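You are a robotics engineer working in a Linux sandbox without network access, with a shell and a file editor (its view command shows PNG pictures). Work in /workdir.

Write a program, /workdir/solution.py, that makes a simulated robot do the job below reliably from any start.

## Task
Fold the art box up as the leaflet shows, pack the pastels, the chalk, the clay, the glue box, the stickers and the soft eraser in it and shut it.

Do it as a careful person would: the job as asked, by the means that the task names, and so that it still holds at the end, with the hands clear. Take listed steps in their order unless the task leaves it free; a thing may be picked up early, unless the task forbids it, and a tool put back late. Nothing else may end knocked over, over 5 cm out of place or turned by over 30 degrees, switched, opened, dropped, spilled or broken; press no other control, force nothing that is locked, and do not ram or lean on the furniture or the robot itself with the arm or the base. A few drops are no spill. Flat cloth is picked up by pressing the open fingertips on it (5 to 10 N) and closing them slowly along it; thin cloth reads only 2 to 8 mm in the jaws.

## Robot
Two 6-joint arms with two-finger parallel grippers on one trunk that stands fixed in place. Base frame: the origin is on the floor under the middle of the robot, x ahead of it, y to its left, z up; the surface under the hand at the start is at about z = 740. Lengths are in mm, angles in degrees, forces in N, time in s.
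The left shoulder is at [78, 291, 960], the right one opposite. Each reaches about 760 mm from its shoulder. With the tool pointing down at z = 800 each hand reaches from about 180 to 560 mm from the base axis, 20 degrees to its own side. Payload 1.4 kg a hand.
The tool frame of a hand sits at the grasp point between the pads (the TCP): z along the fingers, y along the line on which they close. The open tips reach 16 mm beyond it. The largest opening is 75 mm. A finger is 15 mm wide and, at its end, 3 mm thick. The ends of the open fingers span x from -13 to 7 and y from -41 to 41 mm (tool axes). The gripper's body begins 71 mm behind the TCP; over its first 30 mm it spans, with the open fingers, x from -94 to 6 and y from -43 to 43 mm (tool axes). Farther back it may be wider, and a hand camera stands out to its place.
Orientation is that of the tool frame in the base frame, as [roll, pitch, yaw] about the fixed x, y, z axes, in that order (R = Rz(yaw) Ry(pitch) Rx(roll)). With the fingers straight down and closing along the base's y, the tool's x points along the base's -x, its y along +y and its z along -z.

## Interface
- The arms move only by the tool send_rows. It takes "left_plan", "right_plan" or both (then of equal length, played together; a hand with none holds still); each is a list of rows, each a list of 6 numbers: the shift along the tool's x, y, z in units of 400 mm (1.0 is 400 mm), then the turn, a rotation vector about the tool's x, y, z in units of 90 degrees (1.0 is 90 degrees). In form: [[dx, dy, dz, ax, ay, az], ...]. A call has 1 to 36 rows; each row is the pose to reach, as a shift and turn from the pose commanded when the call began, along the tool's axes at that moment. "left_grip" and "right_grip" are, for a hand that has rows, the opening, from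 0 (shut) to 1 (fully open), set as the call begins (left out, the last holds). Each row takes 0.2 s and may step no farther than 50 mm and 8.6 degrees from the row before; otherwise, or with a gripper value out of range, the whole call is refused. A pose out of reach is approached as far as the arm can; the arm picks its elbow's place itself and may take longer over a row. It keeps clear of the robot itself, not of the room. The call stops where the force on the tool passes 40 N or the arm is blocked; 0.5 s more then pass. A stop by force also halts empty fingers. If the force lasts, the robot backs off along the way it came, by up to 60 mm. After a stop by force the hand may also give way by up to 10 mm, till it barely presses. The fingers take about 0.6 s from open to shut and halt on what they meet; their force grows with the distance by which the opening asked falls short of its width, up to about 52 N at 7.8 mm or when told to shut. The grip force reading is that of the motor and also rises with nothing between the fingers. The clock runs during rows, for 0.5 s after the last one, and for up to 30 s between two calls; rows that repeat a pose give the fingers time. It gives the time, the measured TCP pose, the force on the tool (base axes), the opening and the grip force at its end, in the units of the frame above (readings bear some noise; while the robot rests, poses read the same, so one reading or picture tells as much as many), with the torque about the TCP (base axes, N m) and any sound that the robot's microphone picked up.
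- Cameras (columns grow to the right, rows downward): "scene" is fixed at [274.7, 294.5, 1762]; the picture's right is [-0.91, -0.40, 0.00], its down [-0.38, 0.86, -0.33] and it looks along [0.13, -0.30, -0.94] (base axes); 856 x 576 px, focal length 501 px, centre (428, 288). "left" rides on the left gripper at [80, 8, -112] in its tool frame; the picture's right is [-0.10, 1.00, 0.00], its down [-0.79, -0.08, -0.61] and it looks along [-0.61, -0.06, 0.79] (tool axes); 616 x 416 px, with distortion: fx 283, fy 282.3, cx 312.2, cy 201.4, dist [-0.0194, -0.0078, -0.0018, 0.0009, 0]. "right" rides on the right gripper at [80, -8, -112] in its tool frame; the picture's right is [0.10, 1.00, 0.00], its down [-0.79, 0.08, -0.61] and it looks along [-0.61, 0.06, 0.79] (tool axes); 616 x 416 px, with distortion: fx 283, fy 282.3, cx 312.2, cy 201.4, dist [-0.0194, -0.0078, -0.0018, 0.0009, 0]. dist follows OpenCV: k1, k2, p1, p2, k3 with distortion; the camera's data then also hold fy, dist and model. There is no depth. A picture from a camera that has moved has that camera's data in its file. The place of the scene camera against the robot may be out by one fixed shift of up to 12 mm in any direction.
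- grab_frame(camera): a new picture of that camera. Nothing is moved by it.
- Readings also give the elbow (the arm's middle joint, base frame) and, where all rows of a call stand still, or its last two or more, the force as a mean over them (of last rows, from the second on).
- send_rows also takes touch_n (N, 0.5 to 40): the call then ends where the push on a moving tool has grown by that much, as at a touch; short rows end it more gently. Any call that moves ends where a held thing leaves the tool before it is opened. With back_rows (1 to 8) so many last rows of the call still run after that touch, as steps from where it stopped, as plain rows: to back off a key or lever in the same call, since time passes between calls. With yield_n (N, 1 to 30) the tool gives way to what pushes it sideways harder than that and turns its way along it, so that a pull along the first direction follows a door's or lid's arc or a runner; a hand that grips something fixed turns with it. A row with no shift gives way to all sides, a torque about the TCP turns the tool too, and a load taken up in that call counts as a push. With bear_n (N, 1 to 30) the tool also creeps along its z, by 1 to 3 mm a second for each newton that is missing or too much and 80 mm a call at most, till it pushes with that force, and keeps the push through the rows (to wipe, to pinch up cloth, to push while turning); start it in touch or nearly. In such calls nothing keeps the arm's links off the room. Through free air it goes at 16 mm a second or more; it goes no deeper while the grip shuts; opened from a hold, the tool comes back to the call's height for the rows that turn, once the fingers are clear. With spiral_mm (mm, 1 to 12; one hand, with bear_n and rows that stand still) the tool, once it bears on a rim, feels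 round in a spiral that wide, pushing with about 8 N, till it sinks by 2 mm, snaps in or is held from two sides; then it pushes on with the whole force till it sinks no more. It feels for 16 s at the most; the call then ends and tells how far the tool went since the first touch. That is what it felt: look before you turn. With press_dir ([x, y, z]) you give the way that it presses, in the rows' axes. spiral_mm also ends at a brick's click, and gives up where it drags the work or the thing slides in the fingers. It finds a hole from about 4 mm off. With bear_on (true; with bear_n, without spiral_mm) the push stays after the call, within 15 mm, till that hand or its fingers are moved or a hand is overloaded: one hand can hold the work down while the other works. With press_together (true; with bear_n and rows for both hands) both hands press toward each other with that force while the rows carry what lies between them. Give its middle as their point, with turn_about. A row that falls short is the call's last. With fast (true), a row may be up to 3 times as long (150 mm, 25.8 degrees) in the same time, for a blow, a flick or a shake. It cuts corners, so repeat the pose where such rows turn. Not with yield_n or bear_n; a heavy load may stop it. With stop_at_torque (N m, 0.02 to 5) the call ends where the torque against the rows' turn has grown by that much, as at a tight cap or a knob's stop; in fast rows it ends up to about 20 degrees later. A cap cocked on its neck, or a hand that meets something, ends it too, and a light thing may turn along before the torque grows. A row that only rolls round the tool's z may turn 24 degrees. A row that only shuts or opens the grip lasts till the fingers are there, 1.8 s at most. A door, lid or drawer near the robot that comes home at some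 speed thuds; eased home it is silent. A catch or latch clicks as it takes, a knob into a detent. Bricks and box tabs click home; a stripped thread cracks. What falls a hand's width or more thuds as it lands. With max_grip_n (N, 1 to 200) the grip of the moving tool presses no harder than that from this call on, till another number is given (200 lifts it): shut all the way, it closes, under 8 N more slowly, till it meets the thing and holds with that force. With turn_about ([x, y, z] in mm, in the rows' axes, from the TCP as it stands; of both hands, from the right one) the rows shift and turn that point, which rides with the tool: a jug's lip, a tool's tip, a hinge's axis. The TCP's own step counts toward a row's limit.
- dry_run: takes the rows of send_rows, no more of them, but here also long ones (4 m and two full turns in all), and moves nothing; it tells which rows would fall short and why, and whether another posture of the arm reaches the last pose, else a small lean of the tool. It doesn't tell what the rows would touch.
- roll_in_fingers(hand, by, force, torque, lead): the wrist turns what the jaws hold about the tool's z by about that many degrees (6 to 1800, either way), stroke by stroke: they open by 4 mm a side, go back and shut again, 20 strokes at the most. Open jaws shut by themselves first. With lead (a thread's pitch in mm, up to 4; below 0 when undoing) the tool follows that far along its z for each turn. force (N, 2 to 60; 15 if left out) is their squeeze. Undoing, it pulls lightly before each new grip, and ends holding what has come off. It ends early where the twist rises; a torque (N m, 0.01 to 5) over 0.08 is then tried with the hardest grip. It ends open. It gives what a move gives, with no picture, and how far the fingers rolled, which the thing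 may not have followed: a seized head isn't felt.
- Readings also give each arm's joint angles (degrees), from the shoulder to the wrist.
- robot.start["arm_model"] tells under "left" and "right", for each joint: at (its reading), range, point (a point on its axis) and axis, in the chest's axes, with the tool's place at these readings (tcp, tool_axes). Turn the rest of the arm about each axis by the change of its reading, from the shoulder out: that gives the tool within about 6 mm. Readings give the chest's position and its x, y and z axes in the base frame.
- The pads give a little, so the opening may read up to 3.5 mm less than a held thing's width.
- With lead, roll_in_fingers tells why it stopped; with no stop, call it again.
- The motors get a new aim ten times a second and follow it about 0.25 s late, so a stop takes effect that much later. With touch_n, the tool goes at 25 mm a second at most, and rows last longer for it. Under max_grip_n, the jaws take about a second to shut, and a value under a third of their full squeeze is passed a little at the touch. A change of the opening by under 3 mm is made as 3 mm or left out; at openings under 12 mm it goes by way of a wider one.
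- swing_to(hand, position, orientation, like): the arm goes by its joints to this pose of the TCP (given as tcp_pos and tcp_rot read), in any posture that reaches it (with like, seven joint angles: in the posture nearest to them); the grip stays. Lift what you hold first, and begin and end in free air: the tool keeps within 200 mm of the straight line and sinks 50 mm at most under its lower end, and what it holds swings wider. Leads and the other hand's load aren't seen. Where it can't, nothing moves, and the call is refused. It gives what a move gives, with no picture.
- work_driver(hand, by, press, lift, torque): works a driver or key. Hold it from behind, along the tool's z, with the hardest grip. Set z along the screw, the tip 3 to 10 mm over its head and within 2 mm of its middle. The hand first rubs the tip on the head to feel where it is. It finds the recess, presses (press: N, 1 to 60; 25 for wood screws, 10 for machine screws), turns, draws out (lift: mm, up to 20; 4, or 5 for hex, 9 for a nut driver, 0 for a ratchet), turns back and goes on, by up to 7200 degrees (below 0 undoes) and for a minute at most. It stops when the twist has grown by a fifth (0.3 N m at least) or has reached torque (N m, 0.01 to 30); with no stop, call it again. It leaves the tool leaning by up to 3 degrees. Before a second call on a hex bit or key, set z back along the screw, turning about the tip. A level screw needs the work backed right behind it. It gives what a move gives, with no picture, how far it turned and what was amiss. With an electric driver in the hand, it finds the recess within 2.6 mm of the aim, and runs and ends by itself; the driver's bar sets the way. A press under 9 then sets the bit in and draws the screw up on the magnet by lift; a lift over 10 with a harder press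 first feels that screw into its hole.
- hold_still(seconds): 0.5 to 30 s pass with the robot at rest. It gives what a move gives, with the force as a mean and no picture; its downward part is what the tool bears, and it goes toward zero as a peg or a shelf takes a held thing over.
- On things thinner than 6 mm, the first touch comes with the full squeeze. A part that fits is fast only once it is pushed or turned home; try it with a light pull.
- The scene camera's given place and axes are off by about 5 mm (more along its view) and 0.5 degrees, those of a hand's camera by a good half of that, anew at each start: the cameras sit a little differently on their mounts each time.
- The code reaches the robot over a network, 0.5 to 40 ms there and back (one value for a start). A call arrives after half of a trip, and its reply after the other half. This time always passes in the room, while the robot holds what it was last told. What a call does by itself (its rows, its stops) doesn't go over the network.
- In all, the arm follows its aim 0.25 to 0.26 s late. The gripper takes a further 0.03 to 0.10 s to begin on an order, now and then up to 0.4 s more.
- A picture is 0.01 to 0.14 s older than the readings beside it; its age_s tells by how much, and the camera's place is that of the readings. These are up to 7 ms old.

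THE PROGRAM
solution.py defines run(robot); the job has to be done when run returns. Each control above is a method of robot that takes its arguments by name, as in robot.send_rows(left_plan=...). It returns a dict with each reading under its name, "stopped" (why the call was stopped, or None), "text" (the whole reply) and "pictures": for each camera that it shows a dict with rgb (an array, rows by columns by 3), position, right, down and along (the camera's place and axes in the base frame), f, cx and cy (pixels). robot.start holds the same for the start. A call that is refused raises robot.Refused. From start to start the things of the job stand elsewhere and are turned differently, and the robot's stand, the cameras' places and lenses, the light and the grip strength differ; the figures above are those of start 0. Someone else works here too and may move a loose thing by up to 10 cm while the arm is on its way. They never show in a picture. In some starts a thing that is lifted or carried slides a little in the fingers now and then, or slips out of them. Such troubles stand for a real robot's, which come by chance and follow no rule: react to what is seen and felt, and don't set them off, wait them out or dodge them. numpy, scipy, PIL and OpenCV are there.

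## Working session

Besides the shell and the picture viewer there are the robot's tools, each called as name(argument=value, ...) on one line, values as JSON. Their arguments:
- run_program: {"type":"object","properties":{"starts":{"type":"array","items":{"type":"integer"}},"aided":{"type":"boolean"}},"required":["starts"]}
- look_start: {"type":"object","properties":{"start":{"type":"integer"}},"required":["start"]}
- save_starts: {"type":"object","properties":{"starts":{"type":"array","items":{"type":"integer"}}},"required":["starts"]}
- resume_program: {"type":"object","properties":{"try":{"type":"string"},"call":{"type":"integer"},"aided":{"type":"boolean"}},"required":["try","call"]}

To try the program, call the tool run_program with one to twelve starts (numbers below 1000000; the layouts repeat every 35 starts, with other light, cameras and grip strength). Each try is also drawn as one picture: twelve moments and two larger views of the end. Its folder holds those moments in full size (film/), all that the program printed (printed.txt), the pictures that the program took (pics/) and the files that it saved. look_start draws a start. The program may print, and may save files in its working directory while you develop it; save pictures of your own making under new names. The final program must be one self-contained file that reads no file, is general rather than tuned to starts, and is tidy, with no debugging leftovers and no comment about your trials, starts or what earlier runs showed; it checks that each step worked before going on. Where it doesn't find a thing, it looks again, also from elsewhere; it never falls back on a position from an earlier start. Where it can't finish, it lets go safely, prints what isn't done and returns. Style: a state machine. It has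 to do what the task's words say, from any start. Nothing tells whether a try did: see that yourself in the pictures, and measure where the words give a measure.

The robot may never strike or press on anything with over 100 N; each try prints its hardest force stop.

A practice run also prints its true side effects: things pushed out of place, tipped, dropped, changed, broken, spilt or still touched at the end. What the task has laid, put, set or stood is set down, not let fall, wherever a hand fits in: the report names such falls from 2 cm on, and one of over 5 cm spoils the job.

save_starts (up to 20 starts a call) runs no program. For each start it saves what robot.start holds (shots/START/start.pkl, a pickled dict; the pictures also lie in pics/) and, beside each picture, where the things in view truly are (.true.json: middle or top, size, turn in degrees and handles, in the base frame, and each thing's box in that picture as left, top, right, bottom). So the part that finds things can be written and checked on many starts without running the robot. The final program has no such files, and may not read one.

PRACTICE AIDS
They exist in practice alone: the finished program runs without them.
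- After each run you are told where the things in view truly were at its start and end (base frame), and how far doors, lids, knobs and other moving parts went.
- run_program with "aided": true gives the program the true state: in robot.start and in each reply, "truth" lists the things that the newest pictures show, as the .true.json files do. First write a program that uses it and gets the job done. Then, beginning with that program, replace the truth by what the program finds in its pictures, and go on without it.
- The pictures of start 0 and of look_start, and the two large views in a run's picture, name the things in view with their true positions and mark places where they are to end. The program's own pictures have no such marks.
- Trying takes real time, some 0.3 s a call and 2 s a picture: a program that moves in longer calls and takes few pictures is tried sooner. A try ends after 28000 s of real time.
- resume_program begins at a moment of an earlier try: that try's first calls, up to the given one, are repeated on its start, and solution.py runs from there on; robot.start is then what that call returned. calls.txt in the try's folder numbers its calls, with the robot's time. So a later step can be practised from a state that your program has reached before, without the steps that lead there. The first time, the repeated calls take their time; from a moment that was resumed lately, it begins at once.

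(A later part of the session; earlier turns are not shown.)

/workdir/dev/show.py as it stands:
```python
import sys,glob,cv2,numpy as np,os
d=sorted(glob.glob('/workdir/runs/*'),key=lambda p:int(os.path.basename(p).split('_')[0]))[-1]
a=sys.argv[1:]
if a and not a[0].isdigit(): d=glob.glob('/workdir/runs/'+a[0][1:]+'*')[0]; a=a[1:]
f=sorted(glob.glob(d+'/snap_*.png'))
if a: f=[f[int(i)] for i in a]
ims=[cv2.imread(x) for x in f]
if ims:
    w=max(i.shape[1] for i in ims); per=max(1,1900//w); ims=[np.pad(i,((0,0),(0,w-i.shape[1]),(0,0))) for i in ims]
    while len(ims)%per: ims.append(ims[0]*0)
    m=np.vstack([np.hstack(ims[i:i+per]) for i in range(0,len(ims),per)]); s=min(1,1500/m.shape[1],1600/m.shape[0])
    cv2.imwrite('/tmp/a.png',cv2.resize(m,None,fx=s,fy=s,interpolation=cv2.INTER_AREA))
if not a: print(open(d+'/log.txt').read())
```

run_program(starts=[1,12], aided=true)

```text
start 1: the program ran to its end; ended at 576 s after 284 calls; force stops 0; side effects: none; picture: runs/046_start1/film.png
truly, at the start (base frame, mm): art box middle [451.0, -93.0, 741.0], turned -18.0 degrees; pastels middle [402.0, 380.0, 748.0], turned -176.0 degrees; art box inside top [452.0, -92.0, 743.0], turned -18.0 degrees; chalk middle [520.0, 353.0, 750.0], turned -43.0 degrees; clay middle [404.0, 477.0, 749.0], turned 125.0 degrees; glue box middle [311.0, -371.0, 750.0], turned -176.0 degrees; stickers middle [406.0, -365.0, 750.0], turned 68.0 degrees; soft eraser middle [561.0, -368.0, 748.0], turned -144.0 degrees; art box left front ear middle [294.0, -160.0, 741.0], turned to -0.0 degrees (shut 90.0, open 0.0); art box left side middle [329.0, -53.0, 741.0], turned to 0.0 degrees (shut 90.0, open 0.0); art box front wall middle [416.0, -201.0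, 741.0], turned to -0.0 degrees (shut 90.0, open 0.0); art box wall top middle [406.0, -229.0, 741.0], turned to -0.0 degrees (shut 90.0, open 0.0); art box inner wall middle [397.0, -257.0, 741.0], turned to -0.0 degrees (shut 90.0, open 0.0); art box left back ear middle [365.0, 54.0, 741.0], turned to 0.0 degrees (shut 90.0, open 0.0); art box back wall middle [486.0, 14.0, 741.0], turned to -0.0 degrees (shut 90.0, open 0.0); art box right front ear middle [537.0, -240.0, 741.0], turned to -0.0 degrees (shut 90.0, open 0.0)
truly, at the end (base frame, mm): art box middle [419.0, -111.0, 741.0], turned -14.0 degrees; pastels middle [398.0, 382.0, 748.0], turned -176.0 degrees; art box inside top [420.0, -110.0, 743.0], turned -14.0 degrees; chalk middle [520.0, 353.0, 750.0], turned -43.0 degrees; clay middle [404.0, 477.0, 749.0], turned 125.0 degrees; glue box middle [311.0, -371.0, 750.0], turned -176.0 degrees; stickers middle [406.0, -365.0, 750.0], turned 68.0 degrees; soft eraser middle [561.0, -368.0, 748.0], turned -144.0 degrees; art box wall top middle [399.0, -193.0, 795.0], turned to 80.1 degrees (shut 90.0, open 0.0); art box front wall middle [399.0, -196.0, 768.0], turned to 89.5 degrees (shut 90.0, open 0.0); art box inner wall middle [400.0, -189.0, 770.0], turned to 99.0 degrees (shut 90.0, open 0.0); art box lid flap middle [485.0, 154.0, 865.0], turned to 71.2 degrees (shut 90.0, open 0.0); art box left lid wing middle [368.0, 106.0, 824.0], turned to 76.6 degrees (shut 90.0, open 0.0); art box left side middle [321.0, -87.0, 768.0], turned to 89.7 degrees (shut 90.0, open 0.0); art box lid middle [469.0, 88.0, 805.0], turned to -0.2 degrees (shut 90.0, open 0.0); art box right side middle [518.0, -136.0, 768.0], turned to 89.5 degrees (shut 90.0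, open 0.0)
truly, parts that move: art box left front ear turns from 90 (shut) to 0 (open) degrees: -0 at the start, -75.6 to 157.2 on the way, 89.6 at the end; art box left side turns from 90 (shut) to 0 (open) degrees: 0 at the start, 0 to 160.5 on the way, 89.7 at the end; art box front wall turns from 90 (shut) to 0 (open) degrees: -0 at the start, -0 to 90.5 on the way, 89.5 at the end; art box wall top turns from 90 (shut) to 0 (open) degrees: -0 at the start, -0 to 97.4 on the way, 80.1 at the end; art box inner wall turns from 90 (shut) to 0 (open) degrees: -0 at the start, -0 to 120.4 on the way, 99 at the end; art box left back ear turns from 90 (shut) to 0 (open) degrees: 0 at the start, -75.5 to 172 on the way, 90.1 at the end; art box back wall turns from 90 (shut) to 0 (open) degrees: -0 at the start, -2.1 to 28.2 on the way, 28.2 at the end; art box right front ear turns from 90 (shut) to 0 (open) degrees: -0 at the start, -46.4 to 152.8 on the way, 89.6 at the end

start 12: the program ran to its end; ended at 620 s after 319 calls; force stops 0; side effects: none; picture: runs/046_start12/film.png
truly, at the start (base frame, mm): art box middle [472.0, -49.0, 741.0], turned 26.0 degrees; pastels middle [367.0, 434.0, 748.0], turned 89.0 degrees; art box inside top [471.0, -48.0, 743.0], turned 26.0 degrees; chalk middle [509.0, 328.0, 750.0], turned -125.0 degrees; clay middle [672.0, 400.0, 749.0], turned 109.0 degrees; glue box middle [669.0, -236.0, 750.0], turned -176.0 degrees; stickers middle [702.0, -348.0, 750.0], turned 87.0 degrees; soft eraser middle [531.0, -335.0, 748.0], turned 107.0 degrees; art box left front ear middle [406.0, -206.0, 741.0], turned to -0.0 degrees (shut 90.0, open 0.0); art box left side middle [357.0, -105.0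, 741.0], turned to 0.0 degrees (shut 90.0, open 0.0); art box front wall middle [521.0, -151.0, 741.0], turned to -0.0 degrees (shut 90.0, open 0.0); art box left back ear middle [308.0, -4.0, 741.0], turned to 0.0 degrees (shut 90.0, open 0.0); art box wall top middle [534.0, -178.0, 741.0], turned to -0.0 degrees (shut 90.0, open 0.0); art box inner wall middle [547.0, -205.0, 741.0], turned to -0.0 degrees (shut 90.0, open 0.0); art box back wall middle [423.0, 53.0, 741.0], turned to -0.0 degrees (shut 90.0, open 0.0); art box left lid wing middle [268.0, 102.0, 741.0], turned to 0.0 degrees (shut 90.0, open 0.0)
truly, at the end (base frame, mm): art box middle [422.0, -160.0, 741.0], turned 0.0 degrees; pastels middle [414.0, -61.0, 773.0], turned 3.0 degrees; art box inside top [422.0, -159.0, 743.0], turned 0.0 degrees; chalk middle [443.0, -76.0, 779.0], turned 92.0 degrees; clay middle [672.0, 400.0, 749.0], turned 109.0 degrees; glue box middle [669.0, -236.0, 750.0], turned -176.0 degrees; stickers middle [702.0, -348.0, 750.0], turned 87.0 degrees; soft eraser middle [531.0, -335.0, 748.0], turned 107.0 degrees; art box back wall middle [422.0, -47.0, 742.0], turned to 0.7 degrees (shut 90.0, open 0.0); art box left back ear middle [351.0, -75.0, 767.0], turned to 86.4 degrees (shut 90.0, open 0.0); art box right back ear middle [495.0, -77.0, 768.0], turned to 89.2 degrees (shut 90.0, open 0.0); art box lid middle [422.0, 61.0, 742.0], turned to -0.8 degrees (shut 90.0, open 0.0); art box left lid wing middle [321.0, 65.0, 762.0], turned to 76.7 degrees (shut 90.0, open 0.0); art box right lid wing middle [524.0, 64.0, 762.0], turned to 76.7 degrees (shut 90.0, open 0.0); art box inner wall middle [422.0, -253.0, 795.0], turned to 66.0 degrees (shut 90.0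, open 0.0); art box wall top middle [422.0, -279.0, 787.0], turned to 49.9 degrees (shut 90.0, open 0.0)
truly, parts that move: art box left front ear turns from 90 (shut) to 0 (open) degrees: -0 at the start, -78 to 157.1 on the way, 88.5 at the end; art box left side turns from 90 (shut) to 0 (open) degrees: 0 at the start, 0 to 161.1 on the way, 91.6 at the end; art box front wall turns from 90 (shut) to 0 (open) degrees: -0 at the start, -0 to 90.5 on the way, 51.6 at the end; art box left back ear turns from 90 (shut) to 0 (open) degrees: 0 at the start, -78 to 172 on the way, 86.4 at the end; art box wall top turns from 90 (shut) to 0 (open) degrees: -0 at the start, -0 to 96 on the way, 49.9 at the end; art box inner wall turns from 90 (shut) to 0 (open) degrees: -0 at the start, -0 to 119.8 on the way, 66 at the end; art box back wall turns from 90 (shut) to 0 (open) degrees: -0 at the start, -2.2 to 27.6 on the way, 0.7 at the end; art box left lid wing turns from 90 (shut) to 0 (open) degrees: 0 at the start, 0 to 149.6 on the way, 76.7 at the end
```

```bash
cd /workdir; cut -c1-260 runs/046_start1/log.txt | grep -v '^   >>' 
```

```text
blank [450.9 -88.9] -18.1 err [-0.1  4.1] -0.1 offsets [ 0.5  0.2  0.2 -3.3  1.3 -0.7  0.1  1.  -0.2 -0.1 -0. ] [-0.1  0.2  0.6  4.9 -0.5 -0.7 -0.1 -0.4  1.  -0.3 -0.1]
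things [('past', (-1, 6, 0, 17)), ('glue', (1, 4, -1, 20)), ('stic', (1, 4, -1, 20)), ('chal', (-1, 6, 1, 21)), ('clay', (-1, 4, -1, 18)), ('soft', (0, 5, -1, 16))]
table [257.9 -88.9] 0.0 [(array([ 0., -1.,  0.]), np.float64(472.0))]
== plan_work at call 48, 85 s, cpu 30.6
work 11.7 [415. -76.] -15 [] 0 left [7]
== hook_side at call 48, 85 s, cpu 5.8
SNAP 0 look 0.95 [451. -89.] -18 err [ 0.  -0.2  0.1] tilt 0 
  side: l tip [-105.3   18.5   95.6] err [ 6.7 -0.8  6.1] [-0.  -1.8 -0.3] F [ 2.9 -0.3 -0.9] w 2.0
  OFF left [20.2  3.8] call 61 [ 44.   23.1  98.4  25.   74.7 -67.9] [ 43.2  23.4  97.5  21.9  74.7 -67.9]
== carry_blank at call 64, 140 s, cpu 0.4
  OFF left [16.6  3.3] call 67 [ 39.5  68.2  48.2  78.8  51.7 -61.7] [ 39.7  69.6  49.3  79.3  50.4 -61.6]
SNAP 1 near far 0.86 [417. -77.] -15 err [ 0.   0.8 -0.1] tilt 0 far=17 near=58
  evidence [[106.0, 144.0], [81.0, 83.0]]
== raise_sides at call 72, 156 s, cpu 0.5
SNAP 2 far far_front_ear 0.77 [414. -77.] -15 err [-0.7  0.6  0.1] tilt 0 far=90 ffe=-35
  evidence [[137.0, 183.0], [50.0, 70.0]]
== raise_sides at call 84, 195 s, cpu 0.6
SNAP 3 near near_front_ear 0.84 [414. -76.] -15 err [-1.9  1.7 -0.1] tilt 0 near=91/87 nfe=-39
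  evidence [[123.0, 137.0], [32.0, 35.0]]
== raise_sides at call 92, 213 s, cpu 0.6
== front_ears at call 92, 213 s, cpu 0.0
plan 12
  grip: r tip [ 126.2 -116.4   36.4] err [0.2 2.2 3.1] [ 0.4 -0.1  0.2] F [-0.2  1.6 -0.1] w 2.0
  bent: r tip [ 85.9 -49.6  36.3] err [ 0.5 -6.2  2.9] [-0.5 -0.5  3.9] F [ 0.6 -3.8  2.9] w 2.3
SNAP 4 far_front_ear 0.85 [414. -76.] -15 err [-0.8  1.5 -0.1] tilt 0 near=90/87 ffe=82
  evidence [[71.0, 80.0]]
== front_ears at call 104, 234 s, cpu 0.7
plan -32
  grip: r tip [-127.1 -116.2   35.1] err [1.3 0.5 1.7] [ 0.1 -0.5 -0.3] F [0.8 2.6 2. ] w 2.3
  bent: r tip [-59.  -89.5  36.4] err [-0.3 -2.5  2.9] [-0.5 -0.3 -1. ] F [-1.1 -0.5  3.7] w 2.0
SNAP 5 near_front_ear 0.81 [414. -77.] -15 err [-1.2  0.5  0. ] tilt 0 nfe=41
  evidence [[30.0, 42.0]]
== front_ears at call 115, 252 s, cpu 0.7
plan 12
  grip: r tip [ -73.8 -113.6   34.9] err [0.2 1.9 0.8] [ 0.3 -0.  -0. ] F [0.9 0.2 0.9] w 2.0
  bent: r tip [-86.4 -46.9  34.1] err [-0.2 -3.6  0.3] [-0.8  0.2 -0.8] F [-0.  -1.9  0.8] w 2.0
SNAP 6 near_front_ear 0.84 [413. -77.] -15 err [-1.9  1.5 -0.2] tilt 0 nfe=82
  evidence [[65.0, 81.0]]
== front_ears at call 126, 275 s, cpu 0.7
== raise_front at call 126, 275 s, cpu 0.0
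SNAP 7 front top 0.83 [414. -77.] -15 err [-1.2  1.  -0. ] tilt 0 front=43? top=1
  evidence [[90.0, 103.0], [4.0, 4.0]]
SNAP 8 front top 0.83 [414. -77.] -15 err [-1.3  1.1  0. ] tilt 0 front=43? top=2
  evidence [[120.0, 137.0], [5.0, 5.0]]
SNAP 9 front top 0.84 [414. -77.] -15 err [-1.2  1.1 -0.1] tilt 0 front=43 top=1
  evidence [[156.0, 179.0], [7.0, 7.0]]
== roll_front at call 144, 301 s, cpu 1.9
== lock_front at call 153, 317 s, cpu 0.1
  shut: r tip [ -2.6 -83.8  29.9] err [-2.6 -0.3  5.8] [ 0.4  1.2 -0.6] F [ 0.3 -3.   6.9] w 9.0
  light: r tip [ -2.  -84.7  29.6] err [-2.  -1.5  5.6] [-0.6  0.7 -0.1] F [ 0.6 -0.   2.8] w 9.3
  slid: r tip [ -1.  -84.7  11.1] err [-1.  -1.5 -5.9] [-0.7  0.1 -0.2] F [-0.2 -0.2  9.1] w 9.3
  rock: r tip [ -1.8 -84.5  10.4] err [-1.8  3.7 -6.9] [ 1.7  0.7 -0.6] F [ 0.1 -1.8  8.7] w 11.3
SNAP 10 front 0.83 [414. -77.] -15 err [-0.9  1.3 -0.1] tilt 0 front=90 top=85/80 inner=95/99
  evidence [[120.0, 136.0]]
== back_ears at call 161, 334 s, cpu 0.7
  front: r tip [  0.1 -83.4  19.7] err [ 0.1 -0.2  1.7] [0.4 0.2 0.1] F [-0.7 -1.5  0.4] w 8.7
plan 13
  swept 62: l tip [-112.4   63.9   27. ] err [-7.1  0.6  0.1] [ 0.1  1.3 -0.3] F [-2.9  1.5  1.1] w 62.9
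  swept 0: l tip [-99.6  53.7  29.7] err [0.4 6.7 1.7] [0.3 0.4 1.2] F [-1.5  2.7  0.1] w 5.8
  swept 40: l tip [-100.3   49.2   84.1] err [-0.3  2.2 -3.9] [0.5 0.3 0.4] F [-0.5 -0.  -0.4] w 40.0
SNAP 11 near_back_ear 0.87 [414. -80.] -14 err [ 0.6  1.6 -0.1] tilt 0 nbe=90 top=85/81 inner=95/99
  evidence [[32.0, 35.0]]
== back_ears at call 174, 355 s, cpu 0.6
plan 7 (array([345., -55.]), 2)
SNAP 12 back 0.89 [345. -56.] 2 err [0.4 0.9 0.2] tilt 0 top=85/81 inner=95/99 back=0
  swept 62: l tip [110.9  63.6  29.4] err [5.8 0.3 2.5] [-0.3 -1.4 -0. ] F [-3.6  2.9  0.1] w 62.1
  swept 0: l tip [98.2 53.4 28.4] err [-1.8  6.4  0.4] [ 0.4  0.6 -0.3] F [-1.1  1.6 -0.6] w 6.1
  swept 40: l tip [98.3 48.  83.1] err [-1.7  1.  -4.9] [0.2 0.3 0.1] F [ 3.  -1.3 -0.3] w 40.3
SNAP 13 far_back_ear 0.85 [344. -59.] 2 err [ 0.6  0.2 -0.1] tilt 0 fbe=89 top=85/81 inner=95/99
  evidence [[62.0, 68.0]]
== back_ears at call 188, 378 s, cpu 0.9
== raise_lid at call 188, 378 s, cpu 0.0
plan 9
SNAP 14 back 0.86 [343. -61.] 2 err  tilt 13 top=85/81 inner=95/100 back=-2
  grip: l tip [  0.2 334.   -9.5] err [-1.4  0.1 -2.1] [0.1 0.4 0.1] F [-0.1  1.8  0. ] w 2.0
  bent: l tip [ -1.3 134.7 201. ] err [-1.7  5.9 -1.3] [ 0.7  0.3 -0. ] F [-0.7  2.   0.5] w 2.0
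SNAP 15 back lid flap 0.83 [346. -60.] 2 err [0.5 0.2 0. ] tilt 0 top=86/81 inner=96/99 back=28? lid=-1 flap=1
  evidence [[86.0, 110.0], [7.0, 8.0], [35.0, 38.0]]
SNAP 16 back lid flap 0.81 [346. -59.] 2 err [ 0.5  0.6 -0. ] tilt 0 top=85/81 inner=95/99 back=29? lid=-2 flap=0
  evidence [[81.0, 113.0], [11.0, 12.0], [93.0, 99.0]]
== fold_wings at call 207, 407 s, cpu 2.3
plan -2 (array([345., -55.]), -22)
SNAP 17 back 0.87 [344. -57.] -22 err [-0.   0.6 -0.1] tilt 0 top=85/81 inner=95/100 back=28
  grip: l tip [-134.4  249.2   83.1] err [-1.3  0.9 -1.7] [-0.3  0.   0.3] F [ 0.1  1.3 -0.2] w 2.0
  bent: l tip [-84.6 189.2 154.3] err [ 0.2 -0.8 -0.3] [-0.6 -1.  -0.9] F [-0.9 -0.5  0.5] w 2.0
SNAP 18 back near_wing 0.83 [344. -58.] -22 err [-0.2 -0.1 -0.2] tilt 0 top=85/81 inner=95/100 back=28? nw=55
  evidence [[78.0, 104.0], [68.0, 80.0]]
== fold_wings at call 223, 445 s, cpu 14.0
plan 1 (array([ 420., -155.]), 10)
SNAP 19 back 0.85 [ 420. -156.] 10 err [1.1 0.5 0. ] tilt 0 top=85/81 inner=95/100 back=28
  grip: l tip [-118.6  235.9  110.5] err [-0.9  1.  -0.3] [-0.1 -0.1  0.3] F [-0.3  0.2 -0.4] w 2.0
  bent: l tip [-64.4 245.8  90.8] err [ 1.2 -0.3 -0.1] [-0.5 -1.3 -0.7] F [-1.   0.2 -0.1] w 2.0
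SNAP 20 back near_wing 0.81 [ 420. -156.] 11 err [1.4 0.5 0.2] tilt 0 top=85/81 inner=95/100 back=26? nw=77
  evidence [[63.0, 80.0], [42.0, 51.0]]
== fold_wings at call 239, 486 s, cpu 15.2
plan 4 (array([ 445., -155.]), 42)
SNAP 21 back 0.86 [ 445. -157.] 42 err [ 0.8 -0.  -0. ] tilt 0 top=85/81 inner=95/100 back=26
  grip: l tip [133.1 251.9  75.9] err [ 0.   0.6 -2.9] [-0.1 -0.1 -0.1] F [ 0.9 -0.6 -0.3] w 2.0
  bent: l tip [ 64.8 202.6 142.9] err [-0.9  2.  -0.9] [0.1 0.7 0.5] F [-1.  -0.8  0.9] w 2.0
SNAP 22 back far_wing 0.79 [ 445. -158.] 42 err [0.3 0.  0.2] tilt 0 top=85/81 inner=95/100 back=27? fw=75
  evidence [[61.0, 77.0], [81.0, 103.0]]
== fold_wings at call 255, 517 s, cpu 6.4
== fold_flap at call 255, 517 s, cpu 0.0
plan 1 (array([ 420., -105.]), -14)
SNAP 23 back 0.87 [ 419. -108.] -14 err [ 0.1  0.2 -0. ] tilt 0 top=85/81 inner=95/100 back=26
  grip: l tip [ -0.6 311.6 102.8] err [-0.6  1.3 -4.8] [0.  0.1 0.2] F [-0.2  0.1 -0.2] w 2.0
  bent: l tip [  0.1 259.8  85. ] err [ 0.1 -1.   2.3] [-0.5  0.1 -0.1] F [ 0.2 -1.4  0.2] w 2.0
SNAP 24 back flap 0.84 [ 419. -107.] -14 err [0.2 0.  0.2] tilt 0 top=85/81 inner=95/100 back=28? flap=71?
  evidence [[51.0, 73.0], [122.0, 135.0]]
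== pack at call 271, 557 s, cpu 15.6
  found pastels [402.3 385.2 748.5] err [1.8 1.3 0.5] 0 (92, 54, 17) tilt 0
  pick pastels left -2 [1.1 0.5]
  at pastels: l tip [-131.6  476.4    5.4] err [0.1 1.3 1.8] [ 0.4 -0.1 -0.1] F [0.2 0.7 0.5] w 74.8
                                             ~~~~~~~~~~~~~~~~^^
  File "/workdir/src/k_job.py", line 215, in pack
    if not self.move_thing(name, self.slots(name)):
           ~~~~~~~~~~~~~~~^^^^^^^^^^^^^^^^^^^^^^^^
  File "/workdir/src/j_work.py", line 227, in move_thing
    plan = self.pick(name, targets)
  File "/workdir/src/j_work.py", line 215, in pick
    self.go({arm: [up(T, 15), up(T, 40)]}, stride=10)
    ~~~~~~~^^^^^^^^^^^^^^^^^^^^^^^^^^^^^^^^^^^^^^^^^^
  File "/workdir/dev/harness2.py", line 57, in go
    return super().go(paths,openings,**k)
           ~~~~~~~~~~^^^^^^^^^^^^^^^^^^^^
  File "/workdir/src/f_body.py", line 200, in go
    self.play(commands, dict(openings), **options)
    ~~~~~~~~~^^^^^^^^^^^^^^^^^^^^^^^^^^^^^^^^^^^^^
  File "/workdir/dev/harness2.py", line 59, in play
    super().play(commands,*a,**k)
    ~~~~~~~~~~~~^^^^^^^^^^^^^^^^^
  File "/workdir/src/f_body.py", line 226, in play
    raise Trouble(f"an arm was {reply['stopped']}") if reply['stopped'] else FellShort('a move fell short')
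lib.Trouble: an arm was stopped in row 5 (left hand): the held thing left the tool; the commanded pose is now the measured one
```

View /workdir/runs/046_start1/film.png

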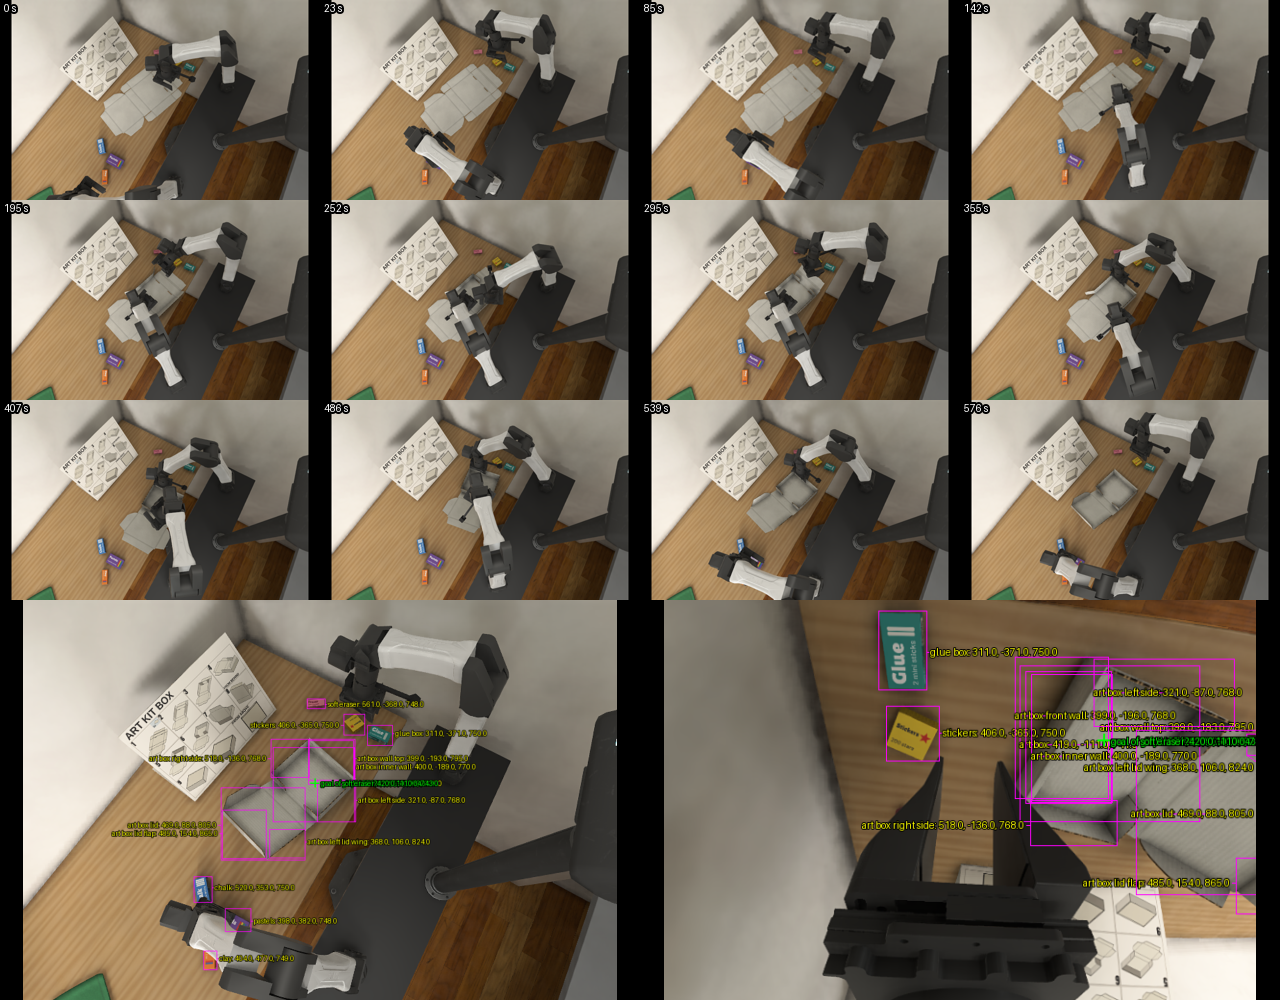

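```bash
cd /workdir; tail -8 runs/046_start1/calls.txt | cut -c1-330; grep -v '^   >>' runs/046_start12/log.txt | cut -c1-220 | sed -n '/== lock_front/,$p'; grep -c . runs/046_start12/log.txt; grep '>>' runs/046_start1/log.txt | cut -c1-200 | sort | uniq -c | sort -rn | head
```

```text
277 562.9 s send_rows
278 566.7 s send_rows
279 566.8 s grab_frame
280 566.8 s grab_frame
281 568.3 s send_rows
282 569.8 s send_rows
283 573.2 s send_rows
284 576.3 s send_rows
== lock_front at call 154, 314 s, cpu 0.1
  shut: r tip [ -3.2 -83.1  25.7] err [-3.2  0.4  1.6] [ 0.6  1.4 -0.4] F [ 0.5 -2.6  4.5] w 9.0
  light: r tip [ -2.5 -84.   24. ] err [-2.5 -0.8 -0. ] [-0.6  0.9 -0. ] F [ 1.   0.5 -0.1] w 9.0
  slid: r tip [ -1.7 -84.6   9.9] err [-1.7 -1.4 -7.1] [-0.6  0.1 -0. ] F [ 0.  -0.3  9.7] w 9.2
  rock: r tip [ -2.7 -84.4   9.4] err [-2.7  3.8 -8. ] [ 1.7  1.  -0.6] F [-0.1 -1.5  7.8] w 11.3
  shut: r tip [ -2.3 -82.8  18. ] err [-2.3  0.7 -6.2] [ 0.3  1.  -0.3] F [ 0.9 -0.   1.4] w 8.6
  light: r tip [ -2.4 -83.6  18.2] err [-2.4 -0.4 -5.8] [-0.8  0.4  0.1] F [-0.5  1.2 -2.1] w 9.2
  slid: r tip [ -1.6 -84.8   9.2] err [-1.6 -1.6 -7.8] [-0.8  0.  -0. ] F [-0.7 -0.8  9.3] w 9.2
  rock: r tip [ -2.6 -84.3   8.7] err [-2.6  3.9 -8.7] [ 1.5  0.7 -0.4] F [-0.6 -0.7  7.3] w 11.5
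  shut: r tip [ -2.9 -82.8  18.1] err [-2.9  0.7 -6. ] [ 0.2  0.8 -0.1] F [1.5 0.7 0.4] w 8.6
  light: r tip [ -2.4 -83.6  17.8] err [-2.4 -0.4 -6.2] [-1.   0.3  0.2] F [-0.5  1.6 -3.1] w 9.2
  slid: r tip [ -1.8 -84.5   8.3] err [-1.8 -1.3 -8.7] [-1.  -0.1  0.1] F [-0.1  0.1 10. ] w 9.2
  rock: r tip [ -2.9 -84.3   7.9] err [-2.9  3.9 -9.5] [ 1.7  0.9 -0.6] F [-0.8 -2.4  7.6] w 11.3
SNAP 10 front 0.83 [402. -99.] -15 err [-1.4  1.5  0.1] tilt 0 front=90? top=85/74
  evidence [[132.0, 147.0]]
== back_ears at call 170, 346 s, cpu 0.7
  front: r tip [ -0.5 -83.   18.2] err [-0.5  0.2  0.2] [ 0.1 -0.2  0.1] F [0.1 0.  0.9] w 8.4
plan 13
  swept 62: l tip [-111.    63.9   27.4] err [-5.9  0.6  0.5] [-0.2  1.1 -0. ] F [-0.2  1.3  0.2] w 62.8
  swept 0: l tip [-98.4  54.9  29.4] err [1.6 7.9 1.4] [0.3 0.  1.2] F [-0.4  2.8 -0.1] w 5.7
  swept 40: l tip [-100.3   49.3   83. ] err [-0.3  2.3 -5. ] [0.5 0.4 0.5] F [-1.5  1.3 -1.1] w 39.7
SNAP 11 near_back_ear 0.84 [ 403. -105.] -15 err [0.1 1.  0.2] tilt 0 nbe=90 top=85/75 inner=95/106
  evidence [[29.0, 35.0]]
== back_ears at call 183, 366 s, cpu 0.6
plan 7 (array([345., -55.]), 2)
SNAP 12 back 0.87 [346. -58.] 2 err [-1.   0.4  0.1] tilt 0 top=85/74 inner=95/106 back=0
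  swept 62: l tip [110.9  63.2  30.5] err [ 5.4 -0.1  3.6] [-0.4 -1.6  0.1] F [-1.3  1.8  1. ] w 61.5
  swept 0: l tip [99.5 54.5 29. ] err [-0.5  7.5  1. ] [ 0.4  0.2 -0.1] F [-1.1  3.   0.8] w 6.3
  swept 40: l tip [99.5 50.  83.3] err [-0.5  3.  -4.7] [ 0.3  0.2 -0.1] F [ 1.  -1.2 -0.5] w 40.3
SNAP 13 far_back_ear 0.82 [346. -61.] 2 err [-0.9 -0.2  0.1] tilt 0 fbe=89 top=85/74 inner=95/106
  evidence [[56.0, 67.0]]
== back_ears at call 197, 389 s, cpu 1.0
== raise_lid at call 197, 389 s, cpu 0.0
plan 9
SNAP 14 back 0.84 [348. -63.] 2 err  tilt 13 top=85/74 inner=95/107 back=-2
  grip: l tip [ -1.6 334.8  -9.2] err [-1.3  0.7 -3.4] [0.2 0.  0.1] F [-0.1  0.6 -0.1] w 2.1
  bent: l tip [ -3.7 134.2 201.5] err [-1.7  5.3 -2.3] [0.6 0.6 0.5] F [-0.8  1.9 -1.9] w 2.1
SNAP 15 back lid flap 0.82 [348. -62.] 2 err [-0.9 -0.1 -0.2] tilt 0 top=85/74 inner=95/107 back=29? lid=-2 flap=0
  evidence [[81.0, 111.0], [7.0, 8.0], [38.0, 40.0]]
SNAP 16 back lid flap 0.80 [349. -62.] 2 err [-0.1  0.2 -0.2] tilt 0 top=85/74 inner=95/107 back=30? lid=-3 flap=-0
  evidence [[77.0, 112.0], [11.0, 12.0], [94.0, 99.0]]
== fold_wings at call 216, 417 s, cpu 2.4
plan -2 (array([395., -55.]), -14)
SNAP 17 back 0.81 [397. -58.] -14 err [-0.6  1.   0.2] tilt 0 top=85/73 inner=95/107 back=28
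  grip: l tip [-134.4  248.5   84.5] err [-1.3  0.6 -1. ] [-0.1 -0.1  0.3] F [-0.2  0.3 -0.1] w 2.1
  bent: l tip [-84.4 191.7 154.2] err [ 0.4 -0.2  0.7] [-0.2 -0.8 -0.9] F [-1.  -0.4 -1.2] w 2.1
SNAP 18 back near_wing 0.78 [398. -59.] -14 err [ 0.2 -0.3  0. ] tilt 0 top=85/73 inner=95/107 back=29? nw=53
  evidence [[87.0, 121.0], [55.0, 69.0]]
== fold_wings at call 232, 454 s, cpu 13.0
plan 3 (array([ 420., -130.]), 10)
SNAP 19 back 0.83 [ 422. -132.] 10 err [-0.2  0.5 -0. ] tilt 0 top=85/73 inner=95/107 back=28
  grip: l tip [-118.5  236.8  109.1] err [ 0.1  1.1 -0.6] [-0.   0.4  0.1] F [0.8 0.4 0.7] w 1.9
  bent: l tip [-62.2 247.   90.6] err [3.4 0.  1.3] [-0.2 -1.   0.3] F [-2.4  0.6  0.9] w 1.9
SNAP 20 back near_wing 0.80 [ 425. -132.] 10 err [2.2 0.9 0.4] tilt 0 top=85/73 inner=95/107 back=28? nw=76
  evidence [[63.0, 81.0], [42.0, 51.0]]
== fold_wings at call 248, 487 s, cpu 10.2
plan 4 (array([ 445., -130.]), 42)
SNAP 21 back 0.83 [ 450. -132.] 42 err [1.  0.4 0.2] tilt 0 top=85/73 inner=95/107 back=28
  grip: l tip [133.4 250.3  83.3] err [ 0.3  1.8 -1. ] [-0.4  0.2 -0. ] F [0.5 0.7 0.7] w 2.1
  bent: l tip [ 66.2 202.8 141.9] err [ 0.6  2.3 -2. ] [-0.   0.8  1. ] F [ 0.1  0.  -0. ] w 2.1
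SNAP 22 back far_wing 0.79 [ 453. -131.] 42 err [2.2 0.7 0.4] tilt 0 top=85/73 inner=95/108 back=29? fw=78
  evidence [[64.0, 82.0], [85.0, 100.0]]
== fold_wings at call 264, 518 s, cpu 6.5
== fold_flap at call 264, 518 s, cpu 0.0
plan 2 (array([445., -80.]), 2)
SNAP 23 back 0.82 [448. -84.] 2 err [0.2 0.7 0.2] tilt 0 top=85/72 inner=95/108 back=27?
  grip: l tip [  0.4 309.1 114.7] err [0.4 2.1 0.5] [-0.3 -0.2  0.1] F [1.4 2.2 0.4] w 2.1
  bent: l tip [  1.  270.7  51.3] err [ 1.  -2.2  1.1] [-1.  -0.2 -0.1] F [0.  1.  1.3] w 2.1
SNAP 24 back flap 0.81 [449. -86.] 2 err [ 0.9 -0.6  0.4] tilt 0 top=86/72 inner=95/108 back=22? flap=75/71
  evidence [[25.0, 27.0], [35.0, 48.0]]
== pack at call 280, 556 s, cpu 13.6
  found pastels [366.8 435.1 748.5] err [-1.   1.6  0.5] 0 (92, 54, 17) tilt 0
  pick pastels left -2 [2.  0.5]
  at pastels: l tip [-60.4 524.1   7.2] err [1.1 0.3 3.2] [ 0.2 -0.4  0. ] F [ 0.5 -0.2  0.6] w 74.8
  lifted: l tip [-64.3 522.1  40.1] err [-2.6 -1.5 -3.9] [-0.2  0.3 -0.1] F [-0.4 -0.1 -0.5] w 53.3
  CLOSE left 1 [-36.   32.    5.9]
  OFF left [28.6  3.1] call 297 [43.9 60.8 57.5 53.  97.3 46.7] [43.9 63.5 58.4 52.4 97.4 46.6]
  put: l tip [-31.6  26.9  24.5] err [ 4.4 -5.2 18.6] [-1.4 -1.2  0. ] F [-3.   2.1  6.2] w 53.3
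  found pastels [423.7 -74.  751.3] err [  9.6 -13.4 -23.7] -89 (92, 54, 17) tilt 31
  put pastels [19.8 90. ]
== pack at call 300, 590 s, cpu 0.6
  found chalk [510.1 331.1 750.5] err [0.4 3.9 0.5] 0 (85, 36, 21) tilt 0
  pick chalk left -5 [2.8 0.2]
  at chalk: l tip [ 76.7 414.4   7.6] err [1.1 0.9 2. ] [ 0.3 -0.1  0.1] F [ 0.2 -0.1  0.7] w 63.0
  CLOSE left 1 [ 77.3 414.1  45.6]
  lifted: l tip [ 72.8 413.2  39. ] err [-4.5 -0.9 -6.6] [ 0.   0.7 -0.2] F [ 0.7 -0.5 -2. ] w 35.7
  OFF left [20.   3.8] call 313 [ 42.3  52.6  69.3  38.2  72.2 -41.8] [ 42.7  53.6  69.8  40.4  72.1 -41.4]
  CLOSE left -2 [-28.4  14.4  24.2]
  OFF left [37.   5.6] call 314 [ 42.2  53.6  68.2  38.4  72.4 -41.7] [ 42.6  56.6  68.8  40.2  72.3 -41.5]
  put: l tip [-15.4   7.6  46.2] err [13.  -6.7 22. ] [-2.3 -3.   0.3] F [1.2 0.2 5.6] w 35.7
  OFF left [37.2  5.7] call 315 [ 42.2  53.7  68.1  38.2  72.6 -41.7] [ 42.6  56.6  68.8  40.2  72.3 -41.5]
  found chalk [445.6 -81.2 770.3] err [ 2.4 -4.6 -8.7] -2 (85, 36, 21) tilt 28
  put chalk [23.   2.2]
== pack at call 317, 620 s, cpu 0.5
                                             ~~~~~~~~~~~~~~~~^^
  File "/workdir/src/k_job.py", line 216, in pack
    self.park(name, [self.box])
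    ~~~~~~~~~^^^^^^^^^^^^^^^^^^
  File "/workdir/src/j_work.py", line 256, in park
    raise Trouble(f'the {name} cannot be moved to a better place')
lib.Trouble: the clay cannot be moved to a better place

150
      1    >> ['stopped in row 5 (left hand): the held thing left the tool; the commanded pose is now the measured one']
      1    >> ['heard: click, click']
```

View /workdir/runs/046_start12/film.png

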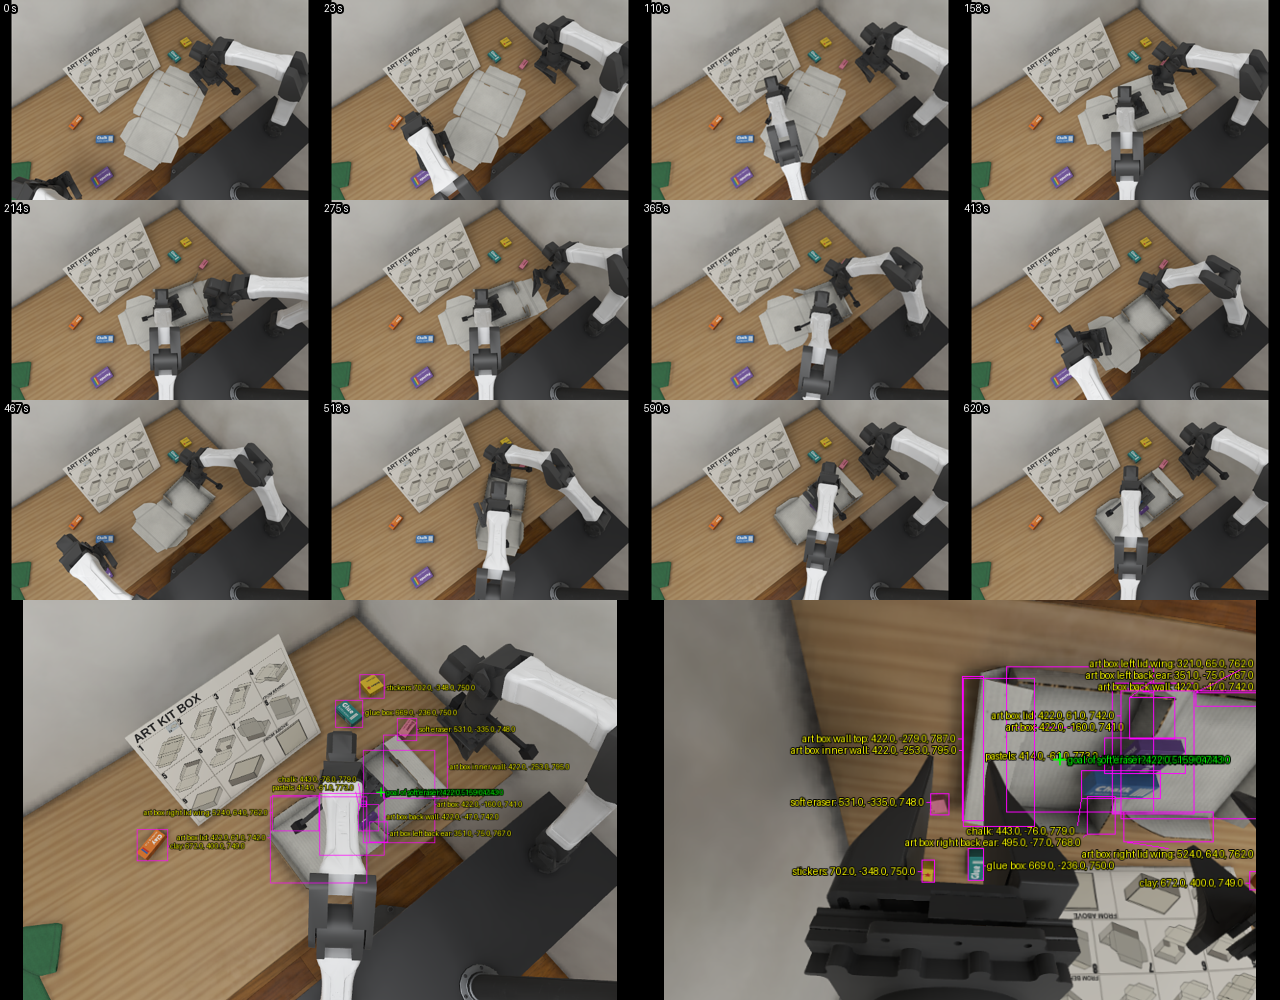

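```bash
cd /workdir; grep -B4 -A2 heard runs/046_start1/log.txt | cut -c1-200; grep -h -B3 -A2 heard runs/0[0-4]*/log.txt | cut -c1-200 | tail -60; python3 dev/show.py r046_start12 10; cp /tmp/a.png /tmp/b.png; python3 dev/show.py r046_start1/ 10; python3 -c "
import cv2,numpy as np
cv2.imwrite('/tmp/a.png',np.vstack([cv2.imread('/workdir/runs/046_start1/snap_10.png'),cv2.imread('/workdir/runs/046_start12/snap_10.png')]))"
```

```text
== roll_front at call 144, 301 s, cpu 1.9
== lock_front at call 153, 317 s, cpu 0.1
  shut: r tip [ -2.6 -83.8  29.9] err [-2.6 -0.3  5.8] [ 0.4  1.2 -0.6] F [ 0.3 -3.   6.9] w 9.0
  light: r tip [ -2.  -84.7  29.6] err [-2.  -1.5  5.6] [-0.6  0.7 -0.1] F [ 0.6 -0.   2.8] w 9.3
   >> ['heard: click, click']
  slid: r tip [ -1.  -84.7  11.1] err [-1.  -1.5 -5.9] [-0.7  0.1 -0.2] F [-0.2 -0.2  9.1] w 9.3
  rock: r tip [ -1.8 -84.5  10.4] err [-1.8  3.7 -6.9] [ 1.7  0.7 -0.6] F [ 0.1 -1.8  8.7] w 11.3
SNAP 1 light B [409.  -74.2] -10.6 tilt 0 inner=108 front=90 top=72 fbe=-37 nbe=-38 near=90 far=90
  light: r tip [ -0.5 -82.5  11.2] err [-0.5  3.7  0.1] [ 1.8  0.2 -0.2] F [-1.9 -1.3  4.3] w 8.6
SNAP 2 light B [409.  -74.2] -10.6 tilt 0 inner=108 front=90 top=72 fbe=-37 nbe=-38 near=90 far=90
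   >> ['heard: click, click']
  light: r tip [ -0.6 -83.4  12.1] err [-0.6  8.5  0.1] [ 3.3  0.7 -0.5] F [-0.8 -2.2  3.7] w 12.3
SNAP 3 light B [409.  -74.2] -10.6 tilt 0 inner=101 front=90 top=79 fbe=-37 nbe=-38 near=90 far=90
--
SNAP 25 pinched B [410.0, -73.0, 742.0] -9.0 tilt 0 inner=70 nbe=172 top=32 front=0 nfe=81 ffe=84
SNAP 26 ear B [409.0, -73.0, 742.0] -9.0 tilt 0 inner=71 top=31 front=0 near=79 nfe=81 ffe=84
plan 7 [370.  -5.] 2 [ 0.  -5.  -8.7] [ 0.   8.7 -5. ]
   >> ['heard: thud, thud']
SNAP 27 presented B [373.0, 48.0, 742.0] 1.0 tilt 0 inner=75 top=16 nfe=81 ffe=83 near=79
  half: l tip [133.6 114.1  25.8] err [ 2.1 -2.4 -1.1] [-0.2 -0.6 -0.1] F [ 2.9 -0.3 -0.6] w 62.4
--
SNAP 0 shut B [410.0, -75.0, 742.0] -10.0 tilt 0 top=59 inner=120 front=90 nfe=90 ffe=90 nbe=-37 fbe=-38
  light: r tip [ -1.3 -82.4  26.6] err [-1.3  0.8  2.6] [-0.3  0.4 -0. ] F [1.  1.1 1. ] w 9.0
SNAP 1 light B [410.0, -75.0, 741.0] -10.0 tilt 0 top=65 inner=115 front=90 nfe=90 ffe=90 nbe=-37 fbe=-38
   >> ['heard: click, click']
  slid: r tip [ -0.5 -83.3  15.8] err [-0.5 -0.1 -1.2] [-0.3 -0.1  0.1] F [-0.5  0.6 11.9] w 9.3
SNAP 2 slid B [410.0, -75.0, 741.0] -10.0 tilt 0 inner=100 front=90 top=81 nfe=90 ffe=90 nbe=-37 fbe=-38
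--
== lock_front at call 153, 317 s, cpu 0.1
  shut: r tip [ -2.6 -83.8  29.9] err [-2.6 -0.3  5.8] [ 0.4  1.2 -0.6] F [ 0.3 -3.   6.9] w 9.0
  light: r tip [ -2.  -84.7  29.6] err [-2.  -1.5  5.6] [-0.6  0.7 -0.1] F [ 0.6 -0.   2.8] w 9.3
   >> ['heard: click, click']
  slid: r tip [ -1.  -84.7  11.1] err [-1.  -1.5 -5.9] [-0.7  0.1 -0.2] F [-0.2 -0.2  9.1] w 9.3
  rock: r tip [ -1.8 -84.5  10.4] err [-1.8  3.7 -6.9] [ 1.7  0.7 -0.6] F [ 0.1 -1.8  8.7] w 11.3Traceback (most recent call last):
  File "/workdir/dev/show.py", line 6, in <module>
    if a: f=[f[int(i)] for i in a]
             ~^^^^^^^^
IndexError: list index out of range
```

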